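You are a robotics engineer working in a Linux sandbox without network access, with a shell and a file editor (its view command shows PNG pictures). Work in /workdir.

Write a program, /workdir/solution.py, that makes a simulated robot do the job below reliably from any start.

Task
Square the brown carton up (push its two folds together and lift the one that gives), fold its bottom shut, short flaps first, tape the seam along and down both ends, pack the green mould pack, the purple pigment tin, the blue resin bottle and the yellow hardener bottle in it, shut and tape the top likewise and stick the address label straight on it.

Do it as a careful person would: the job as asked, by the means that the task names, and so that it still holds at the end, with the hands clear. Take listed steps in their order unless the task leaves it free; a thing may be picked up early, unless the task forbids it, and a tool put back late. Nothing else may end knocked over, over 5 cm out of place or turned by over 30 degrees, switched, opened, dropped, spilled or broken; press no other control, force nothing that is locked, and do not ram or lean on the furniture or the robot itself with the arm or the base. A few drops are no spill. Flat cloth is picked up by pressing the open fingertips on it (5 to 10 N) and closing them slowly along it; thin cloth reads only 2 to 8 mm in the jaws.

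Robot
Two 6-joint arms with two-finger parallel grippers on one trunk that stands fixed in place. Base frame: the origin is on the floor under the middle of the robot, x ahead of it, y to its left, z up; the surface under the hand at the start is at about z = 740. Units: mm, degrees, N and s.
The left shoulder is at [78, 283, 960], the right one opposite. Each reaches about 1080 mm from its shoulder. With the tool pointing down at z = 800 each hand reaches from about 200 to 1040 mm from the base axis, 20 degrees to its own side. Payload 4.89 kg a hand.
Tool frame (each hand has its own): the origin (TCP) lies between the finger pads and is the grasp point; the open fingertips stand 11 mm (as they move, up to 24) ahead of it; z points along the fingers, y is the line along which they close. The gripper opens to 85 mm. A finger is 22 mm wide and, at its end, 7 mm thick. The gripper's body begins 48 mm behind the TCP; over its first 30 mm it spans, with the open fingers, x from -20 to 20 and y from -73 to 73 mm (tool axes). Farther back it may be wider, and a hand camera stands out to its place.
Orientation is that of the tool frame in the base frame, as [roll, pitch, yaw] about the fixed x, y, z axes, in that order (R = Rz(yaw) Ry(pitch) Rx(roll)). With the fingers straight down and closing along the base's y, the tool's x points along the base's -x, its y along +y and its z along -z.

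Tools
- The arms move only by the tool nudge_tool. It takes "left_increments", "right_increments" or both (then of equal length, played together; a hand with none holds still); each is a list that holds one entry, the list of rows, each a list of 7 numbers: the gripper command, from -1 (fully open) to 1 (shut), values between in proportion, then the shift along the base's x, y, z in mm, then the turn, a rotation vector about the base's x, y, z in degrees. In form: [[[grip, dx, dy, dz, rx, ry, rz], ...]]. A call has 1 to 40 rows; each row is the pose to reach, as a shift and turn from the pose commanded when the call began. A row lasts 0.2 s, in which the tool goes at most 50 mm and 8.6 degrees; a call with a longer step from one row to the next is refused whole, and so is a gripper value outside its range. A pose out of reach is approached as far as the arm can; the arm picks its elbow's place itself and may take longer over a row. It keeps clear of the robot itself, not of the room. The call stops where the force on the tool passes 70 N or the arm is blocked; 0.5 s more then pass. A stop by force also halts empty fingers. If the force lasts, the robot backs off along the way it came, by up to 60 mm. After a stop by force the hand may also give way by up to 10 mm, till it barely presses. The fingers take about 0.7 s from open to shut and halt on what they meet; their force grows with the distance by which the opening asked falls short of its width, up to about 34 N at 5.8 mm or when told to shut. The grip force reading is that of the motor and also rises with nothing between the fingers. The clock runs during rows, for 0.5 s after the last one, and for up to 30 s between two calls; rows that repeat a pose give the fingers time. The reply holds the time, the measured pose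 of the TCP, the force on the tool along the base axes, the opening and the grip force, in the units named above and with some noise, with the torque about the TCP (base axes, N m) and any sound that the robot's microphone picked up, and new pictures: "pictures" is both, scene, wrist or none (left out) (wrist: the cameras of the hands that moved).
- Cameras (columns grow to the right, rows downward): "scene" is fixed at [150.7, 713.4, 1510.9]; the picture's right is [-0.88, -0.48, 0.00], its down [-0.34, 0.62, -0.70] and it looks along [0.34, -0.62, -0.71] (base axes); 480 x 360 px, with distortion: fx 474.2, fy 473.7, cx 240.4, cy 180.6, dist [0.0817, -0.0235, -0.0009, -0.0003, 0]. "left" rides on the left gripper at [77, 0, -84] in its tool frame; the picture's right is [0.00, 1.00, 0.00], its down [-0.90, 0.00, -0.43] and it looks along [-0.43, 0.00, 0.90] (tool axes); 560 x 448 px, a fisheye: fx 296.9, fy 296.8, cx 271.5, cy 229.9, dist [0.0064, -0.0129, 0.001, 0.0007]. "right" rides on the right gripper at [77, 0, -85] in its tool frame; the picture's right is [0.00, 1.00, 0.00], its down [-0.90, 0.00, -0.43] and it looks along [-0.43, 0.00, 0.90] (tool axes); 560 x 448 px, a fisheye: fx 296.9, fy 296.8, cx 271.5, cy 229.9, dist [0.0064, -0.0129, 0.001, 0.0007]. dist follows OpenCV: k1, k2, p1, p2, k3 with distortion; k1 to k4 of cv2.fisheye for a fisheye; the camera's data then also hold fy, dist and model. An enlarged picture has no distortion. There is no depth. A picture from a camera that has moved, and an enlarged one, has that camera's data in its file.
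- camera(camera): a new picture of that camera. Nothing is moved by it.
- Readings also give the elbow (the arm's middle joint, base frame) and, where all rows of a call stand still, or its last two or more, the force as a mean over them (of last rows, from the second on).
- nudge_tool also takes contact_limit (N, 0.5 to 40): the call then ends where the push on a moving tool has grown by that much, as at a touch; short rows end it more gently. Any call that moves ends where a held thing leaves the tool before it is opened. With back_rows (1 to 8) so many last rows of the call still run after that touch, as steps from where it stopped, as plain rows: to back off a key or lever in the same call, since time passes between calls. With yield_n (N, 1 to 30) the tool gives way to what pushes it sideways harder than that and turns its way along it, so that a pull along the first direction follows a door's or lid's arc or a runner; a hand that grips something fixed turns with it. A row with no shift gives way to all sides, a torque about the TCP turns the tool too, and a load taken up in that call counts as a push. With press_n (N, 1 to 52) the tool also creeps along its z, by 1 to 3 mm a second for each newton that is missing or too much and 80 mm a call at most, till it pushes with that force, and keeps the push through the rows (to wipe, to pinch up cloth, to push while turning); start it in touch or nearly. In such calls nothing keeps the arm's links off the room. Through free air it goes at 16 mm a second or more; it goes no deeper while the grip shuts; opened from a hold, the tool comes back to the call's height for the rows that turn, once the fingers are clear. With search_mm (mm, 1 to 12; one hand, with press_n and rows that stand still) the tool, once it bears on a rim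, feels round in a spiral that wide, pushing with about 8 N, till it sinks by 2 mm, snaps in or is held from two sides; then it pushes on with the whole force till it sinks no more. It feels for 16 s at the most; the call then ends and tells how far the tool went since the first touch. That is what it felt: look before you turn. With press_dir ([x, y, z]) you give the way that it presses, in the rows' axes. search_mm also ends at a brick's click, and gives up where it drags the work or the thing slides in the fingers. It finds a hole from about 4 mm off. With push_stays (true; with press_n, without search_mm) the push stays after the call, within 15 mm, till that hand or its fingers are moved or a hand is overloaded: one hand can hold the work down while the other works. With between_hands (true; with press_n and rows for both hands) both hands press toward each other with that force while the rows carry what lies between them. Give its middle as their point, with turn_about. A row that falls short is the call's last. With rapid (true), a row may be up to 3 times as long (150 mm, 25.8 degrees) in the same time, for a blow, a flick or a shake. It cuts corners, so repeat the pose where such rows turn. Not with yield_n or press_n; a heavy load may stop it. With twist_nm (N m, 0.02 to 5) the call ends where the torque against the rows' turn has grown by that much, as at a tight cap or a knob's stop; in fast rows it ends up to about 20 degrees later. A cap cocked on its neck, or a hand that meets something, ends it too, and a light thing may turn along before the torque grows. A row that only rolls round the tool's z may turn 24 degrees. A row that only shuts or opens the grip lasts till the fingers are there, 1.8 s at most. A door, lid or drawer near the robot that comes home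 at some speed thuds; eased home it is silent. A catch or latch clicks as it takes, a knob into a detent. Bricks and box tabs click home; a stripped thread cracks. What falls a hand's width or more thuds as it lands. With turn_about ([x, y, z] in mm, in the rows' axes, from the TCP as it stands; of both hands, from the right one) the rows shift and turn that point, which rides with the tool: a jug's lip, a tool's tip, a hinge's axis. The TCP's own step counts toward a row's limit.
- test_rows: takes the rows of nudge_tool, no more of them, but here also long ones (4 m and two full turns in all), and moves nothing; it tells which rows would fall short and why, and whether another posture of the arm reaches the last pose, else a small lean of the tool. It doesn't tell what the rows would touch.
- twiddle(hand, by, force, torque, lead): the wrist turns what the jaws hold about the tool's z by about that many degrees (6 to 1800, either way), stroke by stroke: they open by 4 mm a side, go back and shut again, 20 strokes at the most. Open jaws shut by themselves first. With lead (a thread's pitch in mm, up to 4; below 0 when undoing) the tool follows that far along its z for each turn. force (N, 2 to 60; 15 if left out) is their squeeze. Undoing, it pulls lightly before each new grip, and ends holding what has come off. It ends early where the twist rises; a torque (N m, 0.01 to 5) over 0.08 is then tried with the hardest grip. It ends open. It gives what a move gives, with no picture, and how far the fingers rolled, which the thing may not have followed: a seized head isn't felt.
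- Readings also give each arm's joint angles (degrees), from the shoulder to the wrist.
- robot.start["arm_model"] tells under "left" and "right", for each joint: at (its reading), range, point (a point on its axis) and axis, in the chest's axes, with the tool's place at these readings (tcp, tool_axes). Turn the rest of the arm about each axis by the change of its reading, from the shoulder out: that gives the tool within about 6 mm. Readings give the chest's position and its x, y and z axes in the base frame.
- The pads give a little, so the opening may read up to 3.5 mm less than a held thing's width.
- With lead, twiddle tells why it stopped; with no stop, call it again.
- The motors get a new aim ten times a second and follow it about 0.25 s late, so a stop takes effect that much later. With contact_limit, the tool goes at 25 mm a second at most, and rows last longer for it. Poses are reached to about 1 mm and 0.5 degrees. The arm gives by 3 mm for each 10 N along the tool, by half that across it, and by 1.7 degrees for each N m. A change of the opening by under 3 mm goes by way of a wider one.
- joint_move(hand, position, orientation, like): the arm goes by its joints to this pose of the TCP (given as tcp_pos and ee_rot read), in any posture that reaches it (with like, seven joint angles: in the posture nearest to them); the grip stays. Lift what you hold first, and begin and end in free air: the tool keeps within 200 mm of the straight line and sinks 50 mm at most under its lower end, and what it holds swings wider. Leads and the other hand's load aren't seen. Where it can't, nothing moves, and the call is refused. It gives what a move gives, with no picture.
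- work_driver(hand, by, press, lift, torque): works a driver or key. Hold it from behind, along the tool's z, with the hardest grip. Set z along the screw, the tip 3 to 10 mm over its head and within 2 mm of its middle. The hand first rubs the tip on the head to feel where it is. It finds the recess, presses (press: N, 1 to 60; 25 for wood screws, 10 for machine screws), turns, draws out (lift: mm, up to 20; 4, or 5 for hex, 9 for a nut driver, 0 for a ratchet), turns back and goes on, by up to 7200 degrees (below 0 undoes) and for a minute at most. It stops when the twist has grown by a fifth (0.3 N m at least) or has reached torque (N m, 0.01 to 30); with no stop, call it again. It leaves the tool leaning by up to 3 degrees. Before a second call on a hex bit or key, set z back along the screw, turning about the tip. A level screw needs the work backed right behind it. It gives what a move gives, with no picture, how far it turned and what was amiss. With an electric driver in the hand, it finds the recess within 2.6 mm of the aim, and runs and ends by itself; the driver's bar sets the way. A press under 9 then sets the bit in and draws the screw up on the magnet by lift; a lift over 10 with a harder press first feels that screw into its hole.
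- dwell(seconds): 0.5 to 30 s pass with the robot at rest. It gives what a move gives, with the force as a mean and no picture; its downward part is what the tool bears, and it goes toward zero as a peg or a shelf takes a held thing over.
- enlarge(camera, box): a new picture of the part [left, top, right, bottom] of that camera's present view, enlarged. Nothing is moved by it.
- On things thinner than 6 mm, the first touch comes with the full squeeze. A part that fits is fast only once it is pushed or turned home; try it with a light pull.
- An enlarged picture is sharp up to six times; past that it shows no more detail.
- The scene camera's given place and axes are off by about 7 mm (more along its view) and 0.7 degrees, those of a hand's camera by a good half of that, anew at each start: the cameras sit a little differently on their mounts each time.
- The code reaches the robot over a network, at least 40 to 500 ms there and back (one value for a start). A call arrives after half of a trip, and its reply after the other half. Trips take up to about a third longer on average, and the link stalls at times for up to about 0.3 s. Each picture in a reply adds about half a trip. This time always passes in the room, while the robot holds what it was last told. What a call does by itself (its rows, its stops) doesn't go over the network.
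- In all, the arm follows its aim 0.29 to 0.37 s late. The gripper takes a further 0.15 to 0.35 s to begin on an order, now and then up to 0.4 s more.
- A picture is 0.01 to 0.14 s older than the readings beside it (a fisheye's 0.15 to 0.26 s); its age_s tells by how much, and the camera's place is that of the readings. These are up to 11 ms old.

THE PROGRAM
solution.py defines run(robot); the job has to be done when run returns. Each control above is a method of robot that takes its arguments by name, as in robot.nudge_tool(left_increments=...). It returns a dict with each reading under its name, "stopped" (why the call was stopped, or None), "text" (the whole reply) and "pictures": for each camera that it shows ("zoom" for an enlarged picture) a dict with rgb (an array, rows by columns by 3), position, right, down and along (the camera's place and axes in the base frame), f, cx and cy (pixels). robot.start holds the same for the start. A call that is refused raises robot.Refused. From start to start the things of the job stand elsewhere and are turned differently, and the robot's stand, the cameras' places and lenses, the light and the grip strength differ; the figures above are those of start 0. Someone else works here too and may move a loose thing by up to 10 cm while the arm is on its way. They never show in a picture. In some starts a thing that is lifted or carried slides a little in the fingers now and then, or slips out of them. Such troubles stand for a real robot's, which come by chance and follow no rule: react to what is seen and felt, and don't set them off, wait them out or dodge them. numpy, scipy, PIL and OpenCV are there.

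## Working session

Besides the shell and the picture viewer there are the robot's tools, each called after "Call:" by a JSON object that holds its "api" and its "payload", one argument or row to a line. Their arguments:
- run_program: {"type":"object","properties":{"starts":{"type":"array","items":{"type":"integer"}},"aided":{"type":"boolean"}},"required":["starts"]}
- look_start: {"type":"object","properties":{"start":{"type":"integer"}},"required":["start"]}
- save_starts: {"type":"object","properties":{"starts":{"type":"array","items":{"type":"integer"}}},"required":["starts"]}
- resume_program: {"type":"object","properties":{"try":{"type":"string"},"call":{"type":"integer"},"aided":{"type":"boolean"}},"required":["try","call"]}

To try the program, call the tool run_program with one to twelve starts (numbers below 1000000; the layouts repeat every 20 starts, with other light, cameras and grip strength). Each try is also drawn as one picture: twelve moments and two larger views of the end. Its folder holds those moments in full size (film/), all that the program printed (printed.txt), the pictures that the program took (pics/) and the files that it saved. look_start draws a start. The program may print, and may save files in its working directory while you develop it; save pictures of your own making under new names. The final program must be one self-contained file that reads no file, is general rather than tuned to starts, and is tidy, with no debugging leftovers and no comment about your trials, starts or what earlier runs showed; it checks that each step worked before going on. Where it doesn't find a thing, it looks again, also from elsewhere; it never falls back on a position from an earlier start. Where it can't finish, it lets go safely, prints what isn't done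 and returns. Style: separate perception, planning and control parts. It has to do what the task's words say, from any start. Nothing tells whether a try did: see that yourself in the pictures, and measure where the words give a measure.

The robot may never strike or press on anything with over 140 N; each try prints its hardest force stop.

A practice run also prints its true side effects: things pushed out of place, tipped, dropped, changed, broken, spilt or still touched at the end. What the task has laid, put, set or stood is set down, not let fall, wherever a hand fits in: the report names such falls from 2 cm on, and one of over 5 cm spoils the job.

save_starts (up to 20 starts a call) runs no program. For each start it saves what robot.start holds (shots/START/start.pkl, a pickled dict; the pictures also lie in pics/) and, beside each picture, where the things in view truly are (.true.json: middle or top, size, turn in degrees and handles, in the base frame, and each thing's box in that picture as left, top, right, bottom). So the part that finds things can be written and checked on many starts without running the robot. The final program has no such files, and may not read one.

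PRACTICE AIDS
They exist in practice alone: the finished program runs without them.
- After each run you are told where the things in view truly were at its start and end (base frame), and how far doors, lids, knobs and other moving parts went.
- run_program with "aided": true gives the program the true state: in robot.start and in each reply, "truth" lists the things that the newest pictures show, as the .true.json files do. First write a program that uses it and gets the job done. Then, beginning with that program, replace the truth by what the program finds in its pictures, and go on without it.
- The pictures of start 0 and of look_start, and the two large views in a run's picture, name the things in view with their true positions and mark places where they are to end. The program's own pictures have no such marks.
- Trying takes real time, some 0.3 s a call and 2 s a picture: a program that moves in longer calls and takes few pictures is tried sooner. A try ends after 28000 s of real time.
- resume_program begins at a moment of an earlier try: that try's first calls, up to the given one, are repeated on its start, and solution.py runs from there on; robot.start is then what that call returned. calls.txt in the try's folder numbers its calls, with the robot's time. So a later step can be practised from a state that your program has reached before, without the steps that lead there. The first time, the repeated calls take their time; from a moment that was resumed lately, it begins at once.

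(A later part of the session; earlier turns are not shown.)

View /workdir/v/a.png

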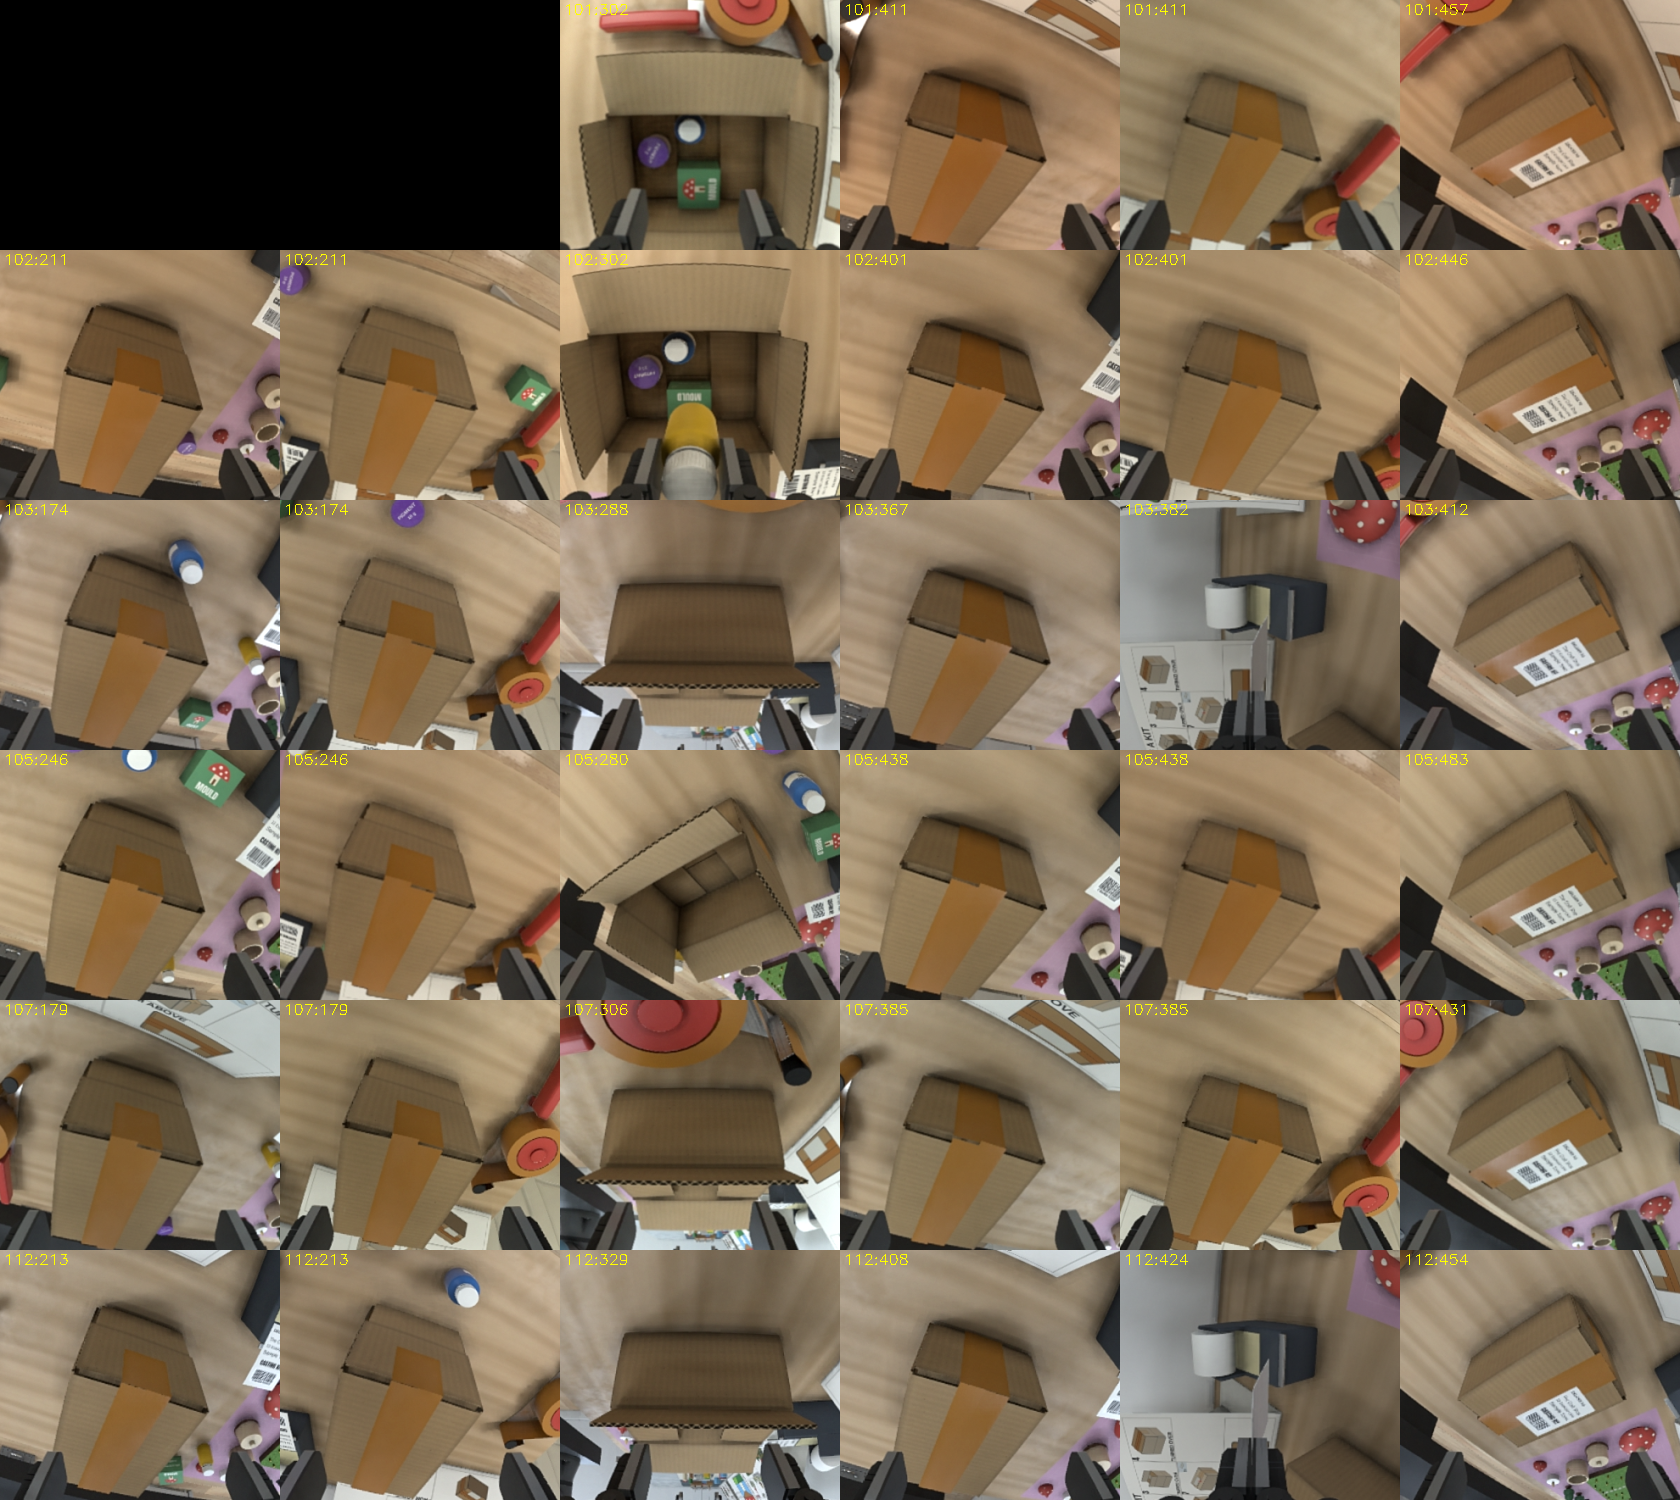

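```bash
cd /workdir; sed -n 1,330p eyes.py
```

```text
from base import *

# ================================================================ perception: pictures


COLOURS = {  # log red/green and log blue/green against the table's wood, their spread, log brightness from and to
    "green": (-0.51, -0.02, 0.11, -0.9, 1), "purple": (0.15, 0.82, 0.17, -1.2, 1), "blue": (-0.56, 0.62, 0.17, -1, 1),
    "yellow": (0.03, -0.85, 0.25, -0.9, 1), "red": (0.68, 0.16, 0.2, -0.8, 1), "orange": (0.19, -0.38, 0.13, -1, 1),
    "white": (-0.16, 0.22, 0.08, 0.25, 2), "dark": (-0.2, 0.27, 0.1, -2, -0.1), "mat": (0.06, 0.38, 0.08, -0.6, 1),
    "cap": (-0.16, 0.22, 0.14, -0.5, 2), "wood": (0.0, -0.01, 0.07, -0.9, 1), "card": (0.02, -0.06, 0.04, -0.9, 1)}


def remembered(method):
    """Keeps an object's latest few results of a method."""
    @functools.wraps(method)
    def recall(self, key):
        store = vars(self).setdefault("results", {})
        result = store[method, key] = store.pop((method, key)) if (method, key) in store else method(self, key)
        if len(store) > 4:
            del store[next(iter(store))]
        return result
    return recall


class Image:
    """Colours and edges of an image whose `project` maps points to pixels."""

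    def logs(self):
        return np.log((self.rgb + 4.0) / (self.wood + 4)).astype(np.float32)

    @remembered
    def colour(self, name):
        """How well each pixel shows a colour, from 0 to 1."""
        red, blue, spread, darkest, brightest = COLOURS[name]
        logs = cv2.GaussianBlur(self.logs, (0, 0), 0.7)
        off = ((logs[..., 0] - logs[..., 1] - red) ** 2 + (logs[..., 2] - logs[..., 1] - blue) ** 2) / spread ** 2
        bright = logs.max(-1)
        return (self.open / (1 + off ** 2) * np.clip(np.minimum(bright - darkest, brightest - bright) * 6, 0, 1)).astype(np.float32)

    @remembered
    def tint(self, name):
        """As `colour`, but the strong colours also count in deep shade."""
        hue, logs = vec(*COLOURS[name][:2]), cv2.GaussianBlur(self.logs, (0, 0), 0.7)
        if norm(hue) < 0.4:
            return self.colour(name)
        along, across = np.moveaxis((logs[..., ::2] - logs[..., 1:2]) @ np.array([hue, hue[::-1] * (1, -1)]).T / dot(hue, hue), -1, 0)
        return (np.clip((along - 0.42) / 0.3, 0, 1) * np.clip(3 - 6 * np.abs(across) / np.maximum(along, 0.7), 0, 1)).astype(np.float32)

    @remembered
    def edges(self, blur):
        """Edge strength from 0 to 1, as a vector at twice the edge's angle."""
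        logs = cv2.GaussianBlur(self.logs, (0, 0), 0.9)
        across, down = (cv2.Sobel(logs, cv2.CV_32F, *order, scale=1 / 8) for order in ((1, 0), (0, 1)))
        field = np.dstack([dot(across, across) - dot(down, down), 2 * dot(across, down)])
        size = norm(field)[..., None] + 1e-9
        field = field / size * (np.sqrt(size) / (np.sqrt(size) + 0.04)) * self.open[..., None]
        return cv2.GaussianBlur(field.astype(np.float32), (0, 0), blur) * np.float32(np.sqrt(max(1, blur / 1.5)))


class Mosaic(Image):
    """The bench from straight above at one height: the median of all pictures."""

    def __init__(self, pictures, z, step=2.0):
        self.grid, self.step, self.wood = plane_grid(*BENCH, step, z), step, vec(120, 100, 75)
        layers = np.full((len(pictures), *self.grid.shape), np.inf, np.float32)
        for layer, picture in zip(layers, pictures):
            pixels = picture.project(self.grid)
            shown, logs = sample(picture.open, pixels) > 0.99, sample(picture.logs, pixels)
            layer[shown] = (logs - logs[..., 1:2] * (1, 0, 1))[shown]
        count = np.isfinite(layers[..., :1]).sum(0)
        layers.sort(0)
        middle = np.nan_to_num(np.take_along_axis(layers, count[None] // 2 % len(layers), 0)[0], posinf=0)
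        self.open, self.logs = (count[..., 0] > 0).astype(np.float32), (middle + middle[..., 1:2] * (1, 0, 1)).astype(np.float32)

    def project(self, points):
        return (points[..., 1::-1] - self.grid[0, 0, 1::-1]) / self.step


class Picture(Image):
    """A picture of a hand's camera, with its geometry."""

    def __init__(self, hand, data, mount, wood):
        self.hand, self.rgb = hand, np.ascontiguousarray(data["rgb"])
        self.given = Frame(data["position"], turn(rotvec(np.column_stack([data["right"], data["down"], data["along"]]))))
        self.frame = self.given @ mount
        self.focal, self.middle = vec(data["f"], data.get("fy", data["f"])), vec(data["cx"], data["cy"])
        self.dist = data["dist"]
        self.open = np.ones(self.rgb.shape[:2], np.float32)
        self.wood = wood

    def stretch(self, angle):
        return 1 + angle ** 2 * np.polyval(self.dist[::-1], angle ** 2)

    def project(self, points):
        local = (points - self.frame.p) @ self.frame.R
        off = np.hypot(local[..., 0], local[..., 1]) + 1e-9
        angle = np.minimum(np.arctan2(off, local[..., 2]), 1.5)
        return self.middle + self.focal * local[..., :2] * (angle * self.stretch(angle) / off)[..., None]

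    def sights(self, pixels):
        """Directions of pixels in the camera's own axes."""
        flat = (pixels - self.middle) / self.focal
        angle = off = norm(flat) + 1e-9
        for _ in range(5):
            angle = off / self.stretch(angle)
        return np.concatenate([flat * (np.sin(angle) / off)[..., None], np.cos(angle)[..., None]], -1)

    def at_height(self, pixels, z):
        rays = self.sights(pixels) @ self.frame.R.T
        return self.frame.p + rays * ((z - self.frame.p[2]) / rays[..., 2:])

    def hide(self, balls):
        """Marks what the robot's own parts cover, and the dark rim of the lens."""
        rows, columns = self.open.shape
        rays = self.sights(np.stack(np.meshgrid(np.arange(2, columns, 4), np.arange(2, rows, 4)), -1))
        local = (balls[:, :3] - self.frame.p) @ self.frame.R
        near = norm(local) > balls[:, 3] + 8
        limit = np.sqrt(1 - ((balls[near, 3] + 3) / norm(local[near])) ** 2)
        covered = (rays @ unit(local[near]).T > limit).any(-1) | (rays[..., 2] < cos(58))
        self.open = cv2.resize((~covered).astype(np.float32), (columns, rows), interpolation=cv2.INTER_NEAREST)


def sample(image, pixels):
    """Values of an image at any array of pixels, zero outside it."""
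    flat = pixels.reshape(-1, 2).astype(np.float32)
    padded = np.resize(flat, (len(flat) // 512 + 1, 512, 2))
    values = cv2.remap(image, padded, None, cv2.INTER_LINEAR)
    return values.reshape(-1, *image.shape[2:])[:len(flat)].reshape(*pixels.shape[:-1], *image.shape[2:])


def plane_grid(x_range, y_range, step, z=TABLE):
    return np.stack(np.broadcast_arrays(np.arange(*x_range, step)[:, None], np.arange(*y_range, step)[None], z), -1).astype(float)


BENCH = (150, 1100), (-620, 620)


def calibrate(pictures):
    """How each camera really sits on its mount, from features seen in several pictures."""
    grid, sift, found = plane_grid(*BENCH, 1.25), cv2.SIFT_create(1200, contrastThreshold=0.02), []
    for picture in pictures:
        pixels = picture.project(grid)
        grey = cv2.cvtColor(picture.rgb, cv2.COLOR_RGB2GRAY)
        view = sample(cv2.convertScaleAbs(grey, alpha=110 / np.median(grey)), pixels)
        mask = cv2.erode((sample(picture.open, pixels) > 0.99).astype(np.uint8), np.ones((15, 15)))
        keys, codes = sift.detectAndCompute(view, mask)
        places = sample(grid.astype(np.float32), np.array([key.pt for key in keys]) - 0.25)
        found.append((picture.sights(picture.project(places)), codes, places))
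    pairs = []
    for i, j in zip(*np.triu_indices(len(pictures), 1)):
        (sights_i, codes_i, places_i), (sights_j, codes_j, places_j) = found[i], found[j]
        matches = [(m.queryIdx, m.trainIdx) for m, n in cv2.BFMatcher().knnMatch(codes_i, codes_j, k=2) if m.distance < 0.7 * n.distance]
        matches = np.array([(a, b) for a, b in matches if norm(places_i[a] - places_j[b]) < 120]).reshape(-1, 2).astype(int)
        if len(matches) > 5 and norm(pictures[i].given.p - pictures[j].given.p) > 60:
            pairs.append((pictures[i], pictures[j], sights_i[matches[:, 0]], sights_j[matches[:, 1]]))

    def mounts(values):
        return {hand: Frame(part[:3], turn(part[3:] / 10)) for hand, part in zip(HANDS, values.reshape(2, 6))}

    def misses(values):
        mount, errors = mounts(values), [values / 10]
        for one, other, sights_a, sights_b in pairs:
            a, b = one.given @ mount[one.hand], other.given @ mount[other.hand]
            rays_a, rays_b, base = sights_a @ a.R.T, sights_b @ b.R.T, unit(b.p - a.p)
            normal_a, normal_b = np.cross(base, rays_a), np.cross(base, rays_b)
            errors.append(300 * dot(normal_a, rays_b) / np.hypot(norm(normal_a), norm(normal_b)))
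        return np.concatenate(errors)

    values = np.zeros(12)
    for scale in (3.0, 1.0, 0.3):
        values = least_squares(misses, values, loss="cauchy", f_scale=scale, max_nfev=20).x
    return mounts(values)


def wood_colour(pictures):
    """The colour of the table's wood in one camera, for its white balance."""
    grid = plane_grid((300, 800), (-200, 350), 6.0)
    logs = np.log(np.vstack([sample(p.rgb, p.project(grid))[sample(p.open, p.project(grid)) > 0.99] for p in pictures]) + 1.0)
    logs = logs[(np.abs(logs[:, 0] - logs[:, 2] - 0.55) < 0.35) & (np.diff(logs) < 0).all(1)]
    return np.exp(np.median(logs - logs[:, 1:2], 0) + np.median(logs[:, 1]))


# ================================================================ perception: matching


def match_colours(pictures, marks, window, yaws, step, base=TABLE):
    """Scores a thing's marks (colour, height, points, weight) all over a window. Returns scores, places and yaws."""
    margin = int(max(norm(points).max() for _, _, points, _ in marks) / step) + 1
    ranges = [(low - margin * step, high + margin * step) for low, high in window]
    layers = {}
    for height in {height for _, height, _, _ in marks}:
        grid = plane_grid(*ranges, step, base + height)
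        pixels = [picture.project(grid) for picture in pictures]
        seen = sum(sample(picture.open, at) for picture, at in zip(pictures, pixels))
        for colour in {colour for colour, at, _, _ in marks if at == height}:
            layers[colour, height] = sum(sample(p.colour(colour), at) for p, at in zip(pictures, pixels)) / (seen + 0.03 * len(pictures))
    places = grid[margin:-margin, margin:-margin, :2]
    scores = np.zeros((len(yaws), *places.shape[:2]), np.float32)
    for score, yaw in zip(scores, yaws):
        for colour, height, points, weight in marks:
            for i, j in np.rint(points @ rz(yaw)[:2].T / step).astype(int) + margin:
                score += weight / len(points) * layers[colour, height][i:i + len(score), j:j + score.shape[1]]
    return scores.max(0), places, np.asarray(yaws)[scores.argmax(0)]


def spot(pictures, marks, window, yaws, step=4.0, base=TABLE, allowed=None):
    """The best match of a thing's marks, and its score."""
    scores, places, turns = match_colours(pictures, marks, window, yaws, step, base)
    if allowed is not None:
        scores = np.where(allowed(places), scores, -1)
    best = np.unravel_index(scores.argmax(), scores.shape)
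    fine = turns[best] + np.arange(-4, 4.1, 1) * (len(yaws) > 1)
    scores, places, turns = match_colours(pictures, marks, around(places[best], 2 * step), np.unique(fine), 1.0, base)
    scores = cv2.GaussianBlur(scores, (0, 0), 1.0)
    best = np.unravel_index(scores.argmax(), scores.shape)
    return on_table(*places[best], turns[best], base), float(scores[best])


def around(place, reach):
    return [(middle - reach, middle + reach) for middle in place[:2]]


def line(start, end, gap=8.0):
    """Points along an edge, each with the edge's direction."""
    start, end = vec(*start), vec(*end)
    count = max(2, int(norm(end - start) / gap))
    return np.array([(start + (end - start) * (k + 0.5) / count, unit(end - start)) for k in range(count)])


def outline(corners, gap=8.0):
    return np.vstack([line(a, b, gap) for a, b in zip(corners, np.roll(corners, -1, 0))])


def circle(radius, z, x=0, y=0, count=20):
    angles = np.arange(count) * 360 / count
    return np.stack([vec(x, y, z) + radius * level(angles), level(angles + 90)], 1)


def rectangle(x_range, y_range, z, gap=8.0):
    return outline([(x_range[i], y_range[j], z) for i, j in ((0, 0), (0, 1), (1, 1), (1, 0))], gap)


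def edge_strength(image, points, directions, blur):
    """How strongly an image shows an edge at each point, along its direction."""
    pixels = image.project(points)
    way = unit(image.project(points + directions) - pixels)
    field = sample(image.edges(blur), pixels)
    return field[..., 0] * (way[..., 1] ** 2 - way[..., 0] ** 2) - field[..., 1] * 2 * way[..., 0] * way[..., 1]


def match_edges(views, pose, moves, blur):
    """Mean edge strength for shifts and turns (x, y, yaw) of a pose in its own plane. A view is an image and its edges."""
    total, count = 0, 0
    c, s = cos(moves[:, 2:]), sin(moves[:, 2:])
    for image, edges in views:
        x, y, z = np.moveaxis(edges, -1, 0).reshape(3, 1, -1)
        turned = np.stack([c * x - s * y, s * x + c * y, z + 0 * c], -1).reshape(len(moves), len(edges), 2, 3)
        points = pose @ (turned[:, :, 0] + (moves * (1, 1, 0))[:, None])
        total, count = total + edge_strength(image, points, turned[:, :, 1] @ pose.R.T, blur).sum(1), count + len(edges)
    return total / max(count, 1)


def lattice(reach, step, turn_reach, turn_step):
    shifts, turns = (np.arange(-int(r / s), int(r / s) + 1) * s for r, s in ((reach, step), (turn_reach, turn_step)))
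    return np.stack(np.meshgrid(shifts, shifts, turns), -1).reshape(-1, 3)


def align(views, pose, reach, turn_reach=0.0):
    """Shifts and turns a pose until its edges lie on those in the pictures. Returns it with its score."""
    radius = max(norm(edges[:, 0, :2]).max(initial=10) for _, edges in views)
    step = np.clip(reach / 6, 1, 6)
    while True:
        turn_step = np.degrees(step / radius) * 1.3
        moves = lattice(reach, step, turn_reach, turn_step)
        scores = np.concatenate([match_edges(views, pose, part, max(0.7, round(step * 0.6, 1))) for part in np.array_split(moves, len(moves) // 400 + 1)])
        pose = pose @ on_table(*moves[scores.argmax()], 0)
        if step < 0.4:
            return pose, float(scores.max())
        reach, step, turn_reach = 1.51 * step, step / 2, 1.51 * turn_step * (turn_reach > 0)


def contour(pixels, count=36):
    """Evenly spaced pixels round the convex hull of some."""
    hull = cv2.convexHull(pixels.astype(np.float32))[:, 0]
    hull = np.vstack([hull, hull[:1]])
    marks = np.concatenate([[0], np.cumsum(norm(np.diff(hull, axis=0)))])
    return np.stack([np.interp(np.linspace(0, marks[-1], count, endpoint=False), marks, axis) for axis in hull.T], -1)


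def match_silhouettes(pictures, parts, pose, shifts, depths):
    """For shifts of a pose, how much more of their colours its convex parts (colour, points, weight) show inside their outlines than outside."""
    scores = np.zeros(len(shifts))
    for colour, points, weight in parts:
        points, total, count = pose @ points, 0, 8.0
        for picture in pictures:
            rim, middle = contour(picture.project(points)), points.mean(0)
            slides = (picture.project(middle + shifts) - picture.project(middle))[:, None, None]
            inner, outer = (rim + sign * vec(*depths)[:, None, None] * (rim - rim.mean(0)) + slides for sign in (-1, 1))
            shown = sample(picture.open, inner) * sample(picture.open, outer)
            contrast = shown * (sample(picture.tint(colour), inner) - sample(picture.tint(colour), outer))
            total, count = total + contrast.mean(1).sum(1), count + shown.mean(1).sum(1)
        scores += weight * total / count
    return scores


def fit_silhouettes(pictures, parts, poses, reach, step, depths):
    """The best of some poses, each shifted by up to `reach`, and its score."""
    shifts = lattice(reach, step, 0, 1)
    scores = np.array([match_silhouettes(pictures, parts, pose, shifts, depths) for pose in poses])
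    pose, shift = np.unravel_index(scores.argmax(), scores.shape)
    return poses[pose] + shifts[shift], float(scores.max())


class Cameras:
    """Turns replies into pictures, with what was learnt about each hand's camera."""

    def __init__(self):
        self.mounts, self.wood = {hand: Frame() for hand in HANDS}, {hand: vec(120, 100, 75) for hand in HANDS}

    def pictures(self, reply, loads):
        parts = np.vstack([Sweep(hand, [tool_pose(reply, hand)], min(reply[hand + "_opening"], 85), loads.get(hand)).balls[0] for hand in HANDS])
        pictures = [Picture(hand, reply["pictures"][hand], self.mounts[hand], self.wood[hand]) for hand in HANDS if hand in reply["pictures"]]
        for picture in pictures:
            picture.hide(parts)
        return pictures

    def learn(self, replies):
        """Calibrates from replies that show the bench, and returns their pictures."""
        pictures = [picture for reply in replies for picture in self.pictures(reply, {})]
```

```bash
cd /workdir; sed -n 330,640p eyes.py | sed '/^class Clutter/,/^def find_bench/{/^def find_bench/!d}' | sed '/^def find_held_label/,/^def find_stuck/{/^def find_stuck/!d}'
```

```text
        pictures = [picture for reply in replies for picture in self.pictures(reply, {})]
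        self.mounts = calibrate(pictures)
        self.wood = {hand: wood_colour([picture for picture in pictures if picture.hand == hand]) for hand in HANDS}
        return [picture for reply in replies for picture in self.pictures(reply, {})]


# ================================================================ perception: the things on the bench


def item_marks(item):
    body, half = item.height - 1.6 * item.cap, item.width / 2
    if item.cap:
        return [(item.colour, body - 8, ring(half - 5), 0.4), (item.colour, 15, ring(half / 2), 0.3), (item.colour, body / 2, ring(half + 7), -0.3),
                ("white", item.height, ring(item.cap - 4), 0.4), ("white", item.height, ring(item.cap + 5), -0.3)]
    inner, outer = (rectangle((-r, r), (-r, r), 0, 12)[:, 0] if item.square else ring(r) for r in (half - 4, half + 5))
    return [(item.colour, body - 2, inner, 0.6), (item.colour, body / 2, ring(half / 2), 0.4), (item.colour, body - 2, outer, -0.5)]


def item_parts(item):
    half = item.width / 2
    if item.square:
        return [(item.colour, item.block(Frame()).corners(), 1.0)]
    body = [(half, 0), (half, item.height - 28), (item.cap, item.height - 19)] if item.cap else [(half, 0), (half, item.height)]
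    parts = [(item.colour, body, 0.7), ("cap", [(item.cap, item.height - 15), (item.cap, item.height)], 0.3)] if item.cap else [(item.colour, body, 1.0)]
    return [(colour, np.vstack([ring(radius, count=20) + z * Z for radius, z in profile]), weight) for colour, profile, weight in parts]


def fit_item(pictures, item, feet):
    """The pose near one of some rough ones in which an item's outline fits best, and its score."""
    parts = item_parts(item)
    foot, score = fit_silhouettes(pictures, parts, feet, 21, 3, (0.15, 0.4))
    for step in (1.5, 0.5):
        middle, turns = item.middle(foot), np.arange(-3, 4) * 1.7 * step if len(feet) > 1 else [0]
        feet = [Frame(middle, rz(yaw)) @ (foot - middle) for yaw in turns]
        foot, score = fit_silhouettes(pictures, parts, feet, 3 * step, step, (0.05, 0.12, 0.3))
    return foot, score


def fit_standing(pictures, item, place, base):
    half = item.width / 2
    foot, score = fit_item(pictures, item, [on_table(*place[:2], yaw, base) for yaw in range(0, 90 if item.square else 1, 10)])
    edges = rectangle((-half, half), (-half, half), item.height, 6) if item.square else circle(item.cap or half, item.height)
    return align([(picture, edges) for picture in pictures], foot, 2, 2 * item.square)[0], score


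def fit_lying(pictures, item, place, base):
    return fit_item(pictures, item, [item.lying(*place[:2], yaw, base) for yaw in range(0, 360 if item.cap else 180, 12)])


def find_item(pictures, item, window, base=TABLE, allowed=None):
    """The foot of an item that stands upright, or None."""
    rough, score = spot(pictures, item_marks(item), window, np.arange(0, 90, 7.5) if item.square else [0.0], base=base, allowed=allowed)
    return fit_standing(pictures, item, rough.p, base)[0] if score > 0.38 else None


ITEM_SEEN = 0.2  # the least score of an item's outline


def refind_item(pictures, item, foot):
    """An item that rests about as it is known to, or None."""
    fit, base = (fit_standing, foot.p[2]) if stands(foot) else (fit_lying, foot.p[2] - item.width / 2)
    found, score = fit(pictures, item, item.middle(foot), base)
    return found if score > ITEM_SEEN else None


def find_fallen(pictures, item, window, floors):
    """An item that stands or lies anywhere in a window, or None. `floors` gives the heights on which it may rest at a point."""
    marks, places = [(item.colour, 28, np.vstack([ring(7), ring(15)]), 1.0), (item.colour, 28, ring(62, count=20), -1.0)], []
    for _ in range(2):
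        places.append(spot(pictures, marks, window, [0.0], 5.0, allowed=lambda grid: np.all([norm(grid - other[:2]) > 45 for other in places], 0))[0].p)
    fits = [(foot, score + 0.03 * stands(foot) - 0.001 * (base - floors(place)[0]))
            for place in places for base in floors(place) for foot, score in (fit(pictures, item, place, base) for fit in (fit_standing, fit_lying))]
    foot, score = max(fits, key=lambda fit: fit[1])
    return foot if score > ITEM_SEEN + 0.05 else None


GUN_MARKS = [("red", 53, ring(26, *ROLL[:2]), 0.3), ("orange", 53, ring(46, *ROLL[:2]), 0.3), ("red", 53, ring(46, *ROLL[:2]), -0.3),
             ("red", 40, patch(range(-145, -35, 12), (-24, -12)), 0.4), ("red", 40, patch(range(-145, -35, 12), (-37, 1)), -0.3)]
GUN_EDGES = np.vstack([circle(38, 53, *ROLL[:2], 28), circle(54.5, 53, *ROLL[:2], 28),
                       line((-145, -29, 40), (-35, -29, 40), 5), line((-145, -7, 40), (-35, -7, 40), 5)])


def find_gun(pictures, window, yaws=np.arange(0, 360, 6)):
    gun, score = spot(pictures, GUN_MARKS, window, yaws, 5.0)
    return align([(picture, GUN_EDGES) for picture in pictures], gun, 4, 3)[0] + GUN_HEIGHT * Z if score > 0.42 else None


LABEL_MARKS = [("white", LABEL_HEIGHT, np.vstack([patch(range(-45, 50, 10), (-23, 23)), patch((-46, 46), (-12, 0, 12))]), 0.7),
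               ("white", LABEL_HEIGHT, np.vstack([patch(range(-45, 50, 10), (-33, 33)), patch((-57, 58), (-12, 0, 12))]), -0.7),
               ("dark", 10, patch(range(25, 140, 20), (-25, 0, 25)), 0.3)]
LABEL_EDGES = rectangle((-50, 50), (-27, 27), LABEL_HEIGHT - 0.5, 6)


def find_label(pictures, window, yaws=np.arange(0, 360, 6)):
    label, score = spot(pictures, LABEL_MARKS, window, yaws)
    return align([(picture, LABEL_EDGES) for picture in pictures], label, 4, 4)[0] if score > 0.5 else None


LEAFLET_MARKS = [("white", 8, patch((12,), range(-200, 201, 20)), 0.6), ("white", 8, patch((-8,), range(-200, 201, 20)), -0.6),
                 ("white", 8, patch((10, 20), (-202, 202)), 0.2), ("white", 8, patch((5, 12), (-222, 222)), -0.2),
                 ("white", 140, patch((102,), range(-200, 201, 20)), 0.2)]


def find_leaflets(pictures):
    """The leaflets that lean on the wall."""
    found = []
    for _ in range(2):
        def apart(places):
            return np.all([norm(places - other.p[:2]) > 400 for other in found], 0)

        leaflet, score = spot(pictures, LEAFLET_MARKS, BENCH, np.arange(-60, 61, 3), 6.0, allowed=apart)
        found += [leaflet] * (score > 0.65)
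    return found


FLAT_EDGES = np.vstack([line((s * x0, y0, z), (s * x1, y1, z), gap) for s in (1, -1) for x0, y0, x1, y1, z, gap in (
    (112, 155, 112, 30, 9, 10), (116, 25, 116, -158, 10, 10), (47, 155, 47, 30, 9, 14), (51, 25, 51, -158, 10, 14),
    (53, 30, 110, 30, 11, 4), (53, 26, 110, 26, 11, 4), (0, 157, 110, 156, 7, 10), (0, -163, 50, -163, 7, 10), (53, -159, 114, -159, 7, 10))])
FLAT_MARKS = [("card", 9, patch((-100, -75, -25, 25, 75, 100), (-145, -100, -50, 0, 55, 100, 145)), 1.0),
              ("card", 9, np.vstack([patch((-128, 128), range(-150, 151, 30)), patch(range(-100, 101, 25), (-175, 170))]), -0.7)]


def find_flat(pictures, window):
    rough, score = spot(pictures, FLAT_MARKS, window, np.arange(0, 180, 5), 6.0)
    views = [(picture, FLAT_EDGES) for picture in pictures]
    return max((align(views, rough.turned(half), 15, 6) for half in (0, 180)), key=lambda found: found[1])[0] if score > 0.55 else None


def find_bench(pictures):
    """Everything on the bench, and the names of what was not found."""
    flat, gun, label, leaflets = find_flat(pictures, BENCH), find_gun(pictures, BENCH), find_label(pictures, BENCH), find_leaflets(pictures)

    def before_leaflets(places):
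        return np.all([(places - leaflet.p[:2]) @ leaflet.R[:2, 0] < 10 + 500 * (np.abs((places - leaflet.p[:2]) @ leaflet.R[:2, 1]) > 215)
                       for leaflet in leaflets], 0)

    goods = {item: find_item(pictures, item, BENCH, allowed=before_leaflets) for item in GOODS}
    named = {"carton": flat, "tape gun": gun, "label": label, **{item.name: foot for item, foot in goods.items()}}
    missing = [name for name, pose in named.items() if pose is None]
    if missing:
        return None, missing
    known = [flat_block(flat), *gun_blocks(gun), *feeder_blocks(label), *(item.block(foot) for item, foot in goods.items())]
    clutter = Clutter(pictures, known)
    footprints = [*(block.corners() for block in known), *(leaflet @ patch((0,), (-210, 210)) for leaflet in leaflets), clutter.mat]
    fixed = [clutter, *feeder_blocks(label), *(block for leaflet in leaflets for block in leaflet_blocks(leaflet))]
    return Bench(fixed, ConvexHull(np.vstack(footprints)[:, :2]).equations, flat, gun, label, goods), []


# ================================================================ perception: the carton and what the hands hold


CARTON_SEEN = 0.12  # the least score of a carton's edges


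def in_sight(picture, points, blocks):
    """Which points a picture shows, with some blocks in the way."""
    shown = sample(picture.open, picture.project(points)) > 0.99
    for block in blocks:
        eye, rays = block.frame.inverse() @ picture.frame.p, (points - picture.frame.p) @ block.frame.R + 1e-9
        cuts = (np.array([-block.half, block.half])[:, None] - eye) / rays
        enter, leave = cuts.min(0).max(-1), cuts.max(0).min(-1)
        shown &= (enter > leave) | ((1 - enter) * norm(rays) < 2.5)
    return shown


def panel_views(pictures, carton, panels, frame=Frame()):
    """The edges of some of the carton's panels that each picture shows, in a frame."""
    edges = []
    for panel in panels:
        x, y, z = panel.half
        for face in (-x, x):
            edges.append(outline(panel.frame @ [(face, -y, -z), (face, y, -z), (face, y, z), (face, -y, z)], 12))
    edges, blocks = np.vstack(edges), carton.panels()
    local = (edges - [frame.p, (0, 0, 0)]) @ frame.R
    return [(picture, local[in_sight(picture, edges[:, 0], blocks)]) for picture in pictures]


def panel_score(pictures, carton, panels, blur):
    return match_edges(panel_views(pictures, carton, panels), Frame(), np.zeros((1, 3)), blur)[0]


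def place_carton(pictures, carton, reach, turn_reach):
    """Shifts and turns the carton on the table to fit the pictures. Returns it with its score."""
    level_frame = Frame(carton.frame.p)
    found, score = align(panel_views(pictures, carton, carton.panels(), level_frame), level_frame, reach, turn_reach)
    return carton.changed(frame=found @ level_frame.inverse() @ carton.frame), score


def best_value(score, middle, reach):
    """The angle near a guess with the highest score(angle, blur)."""
    for step, blur in ((4.0, 1.5), (1.0, 0.7)):
        middle = best_of(middle + np.arange(-reach, reach + 0.1, step), lambda angle: score(angle, blur))[0]
        reach = step
    return middle


def find_skew(pictures, carton, reach):
    """The carton with how far it is from square, and its score."""
    def leaning_by(skew):
        return carton.changed(skew=skew, frame=carton.frame + (carton.wall(under).p - carton.changed(skew=skew).wall(under).p))

    under = min((1, 3), key=lambda k: carton.wall(k).p[2])
    carton = max((place_carton(pictures, leaning_by(skew), 36, 9) for skew in range(-reach, reach + 1, 6)), key=lambda fit: fit[1])[0]
    return max((place_carton(pictures, leaning_by(carton.skew + more), 6, 2) for more in range(-4, 5)), key=lambda fit: fit[1])


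def find_flaps(pictures, carton, walls, reach=32):
    """The carton with the measured angles of some of its upper flaps."""
    for wall in walls:
        def bent(angle):
            return carton.changed(upper=np.where(np.arange(4) == wall, angle, carton.upper))

        carton = bent(best_value(lambda angle, blur: panel_score(pictures, bent(angle), [bent(angle).flap(wall)], blur), carton.upper[wall], reach))
    return carton


def taped_share(pictures, carton, face, start, end):
    """The share of a line on a face of the carton (x outward) along which it is more orange than at both sides."""
    points = line((0, 0, start), (0, 0, end), 4)[:, 0]
    lanes = [face @ (points + y * Y) for y in (-10, 10, -48, 48)]
    tints = np.full((len(pictures), len(points)), np.nan)
    for tint, picture in zip(tints, pictures):
        shown = np.all([in_sight(picture, lane, carton.panels()) for lane in lanes], 0)
        shown &= unit(picture.frame.p - lanes[0]) @ face.R[:, 0] > cos(76)
        warmth = [sample(picture.logs, picture.project(lane)) @ vec(1, 0, -1) for lane in lanes]
        tint[shown] = (np.min(warmth[:2], 0) - np.max(warmth[2:], 0))[shown]
    seen = np.isfinite(tints).any(0)
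    return (np.nanmax(tints[:, seen], 0) > 0.15).mean() if seen.mean() > 0.5 else None


def find_tape(pictures, carton):
    """The taped shares of the seam and of its two ends; None for one that no picture shows."""
    ends = [(carton.wall(k) @ Frame(BOARD * X), TOP - 8, TOP - 42) for k in (0, 2)]
    return [taped_share(pictures, carton, *strip) for strip in [(carton.frame @ Frame((TOP + 1) * Z, ry(-90)), -90, 90), *ends]]


def find_grip(picture, tool):
    """The tool's pose in the gun's frame, from the rim of the roll's hub in the hand's own camera; None if it shows no hub."""
    def grip(values):
        return Frame(USUAL_GRIP.p + values[:3], ry(values[3]) @ USUAL_GRIP.R)

    def misses(values):
        eye = grip(values) @ tool.inverse() @ picture.frame
        rays = sights @ eye.R.T
        points = eye.p + rays * ((HUB_FACE - eye.p[2]) / rays[:, 2:])
        return np.append(norm((points - ROLL)[:, :2]) - HUB_RADIUS, values * (0.02, 1.5, 0.05, 0.02))

    logs = cv2.GaussianBlur(picture.logs, (0, 0), 1.0)
    red = ndimage.binary_opening((logs[..., 0] - logs[..., 1] > 0.3) & (logs[..., 2] > logs[..., 1] - 0.1), iterations=3)
    blobs = cv2.findContours(red.astype(np.uint8), cv2.RETR_EXTERNAL, cv2.CHAIN_APPROX_NONE)[0]
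    blobs = [blob[:, 0] for blob in blobs if cv2.contourArea(blob) > 5000 and blob[:, 0, 1].min() < picture.middle[1] - 100]
    if not blobs:
        return None
    rim = max(blobs, key=len)
    sights = picture.sights(rim[rim[:, 1] > 4].astype(float))
    fit = least_squares(misses, np.zeros(4), loss="soft_l1", f_scale=0.3)
    return grip(fit.x) if np.median(np.abs(fit.fun)) < 0.6 else None


def find_stuck_label(pictures, place):
    """The label on the carton near its intended place, or None."""
    marks = [(colour, 0, points, weight) for colour, _, points, weight in LABEL_MARKS[:2]]
    label, score = spot(pictures, marks, around(place.p, 50), place.yaw + np.arange(-40, 41, 5), base=place.p[2])
    return align([(picture, LABEL_EDGES * (1, 1, 0)) for picture in pictures], label, 4, 4)[0] if score > 0.3 else None
```

```bash
cd /workdir && cmp solution.py good_055.py && echo same && wc -l solution.py && ls
```

```text
same
2753 solution.py
__pycache__
base.py
build.py
dev.py
e1.py
ed.py
ends.py
eyes.py
fake.py
good_055.py
lg.sh
m.py
old
pics
plan.py
proof.py
runs
shots
sn.py
sol_dev.py
solution.py
start0
sv.py
t1.py
t2.py
t3.py
tb.py
v
work.py
```

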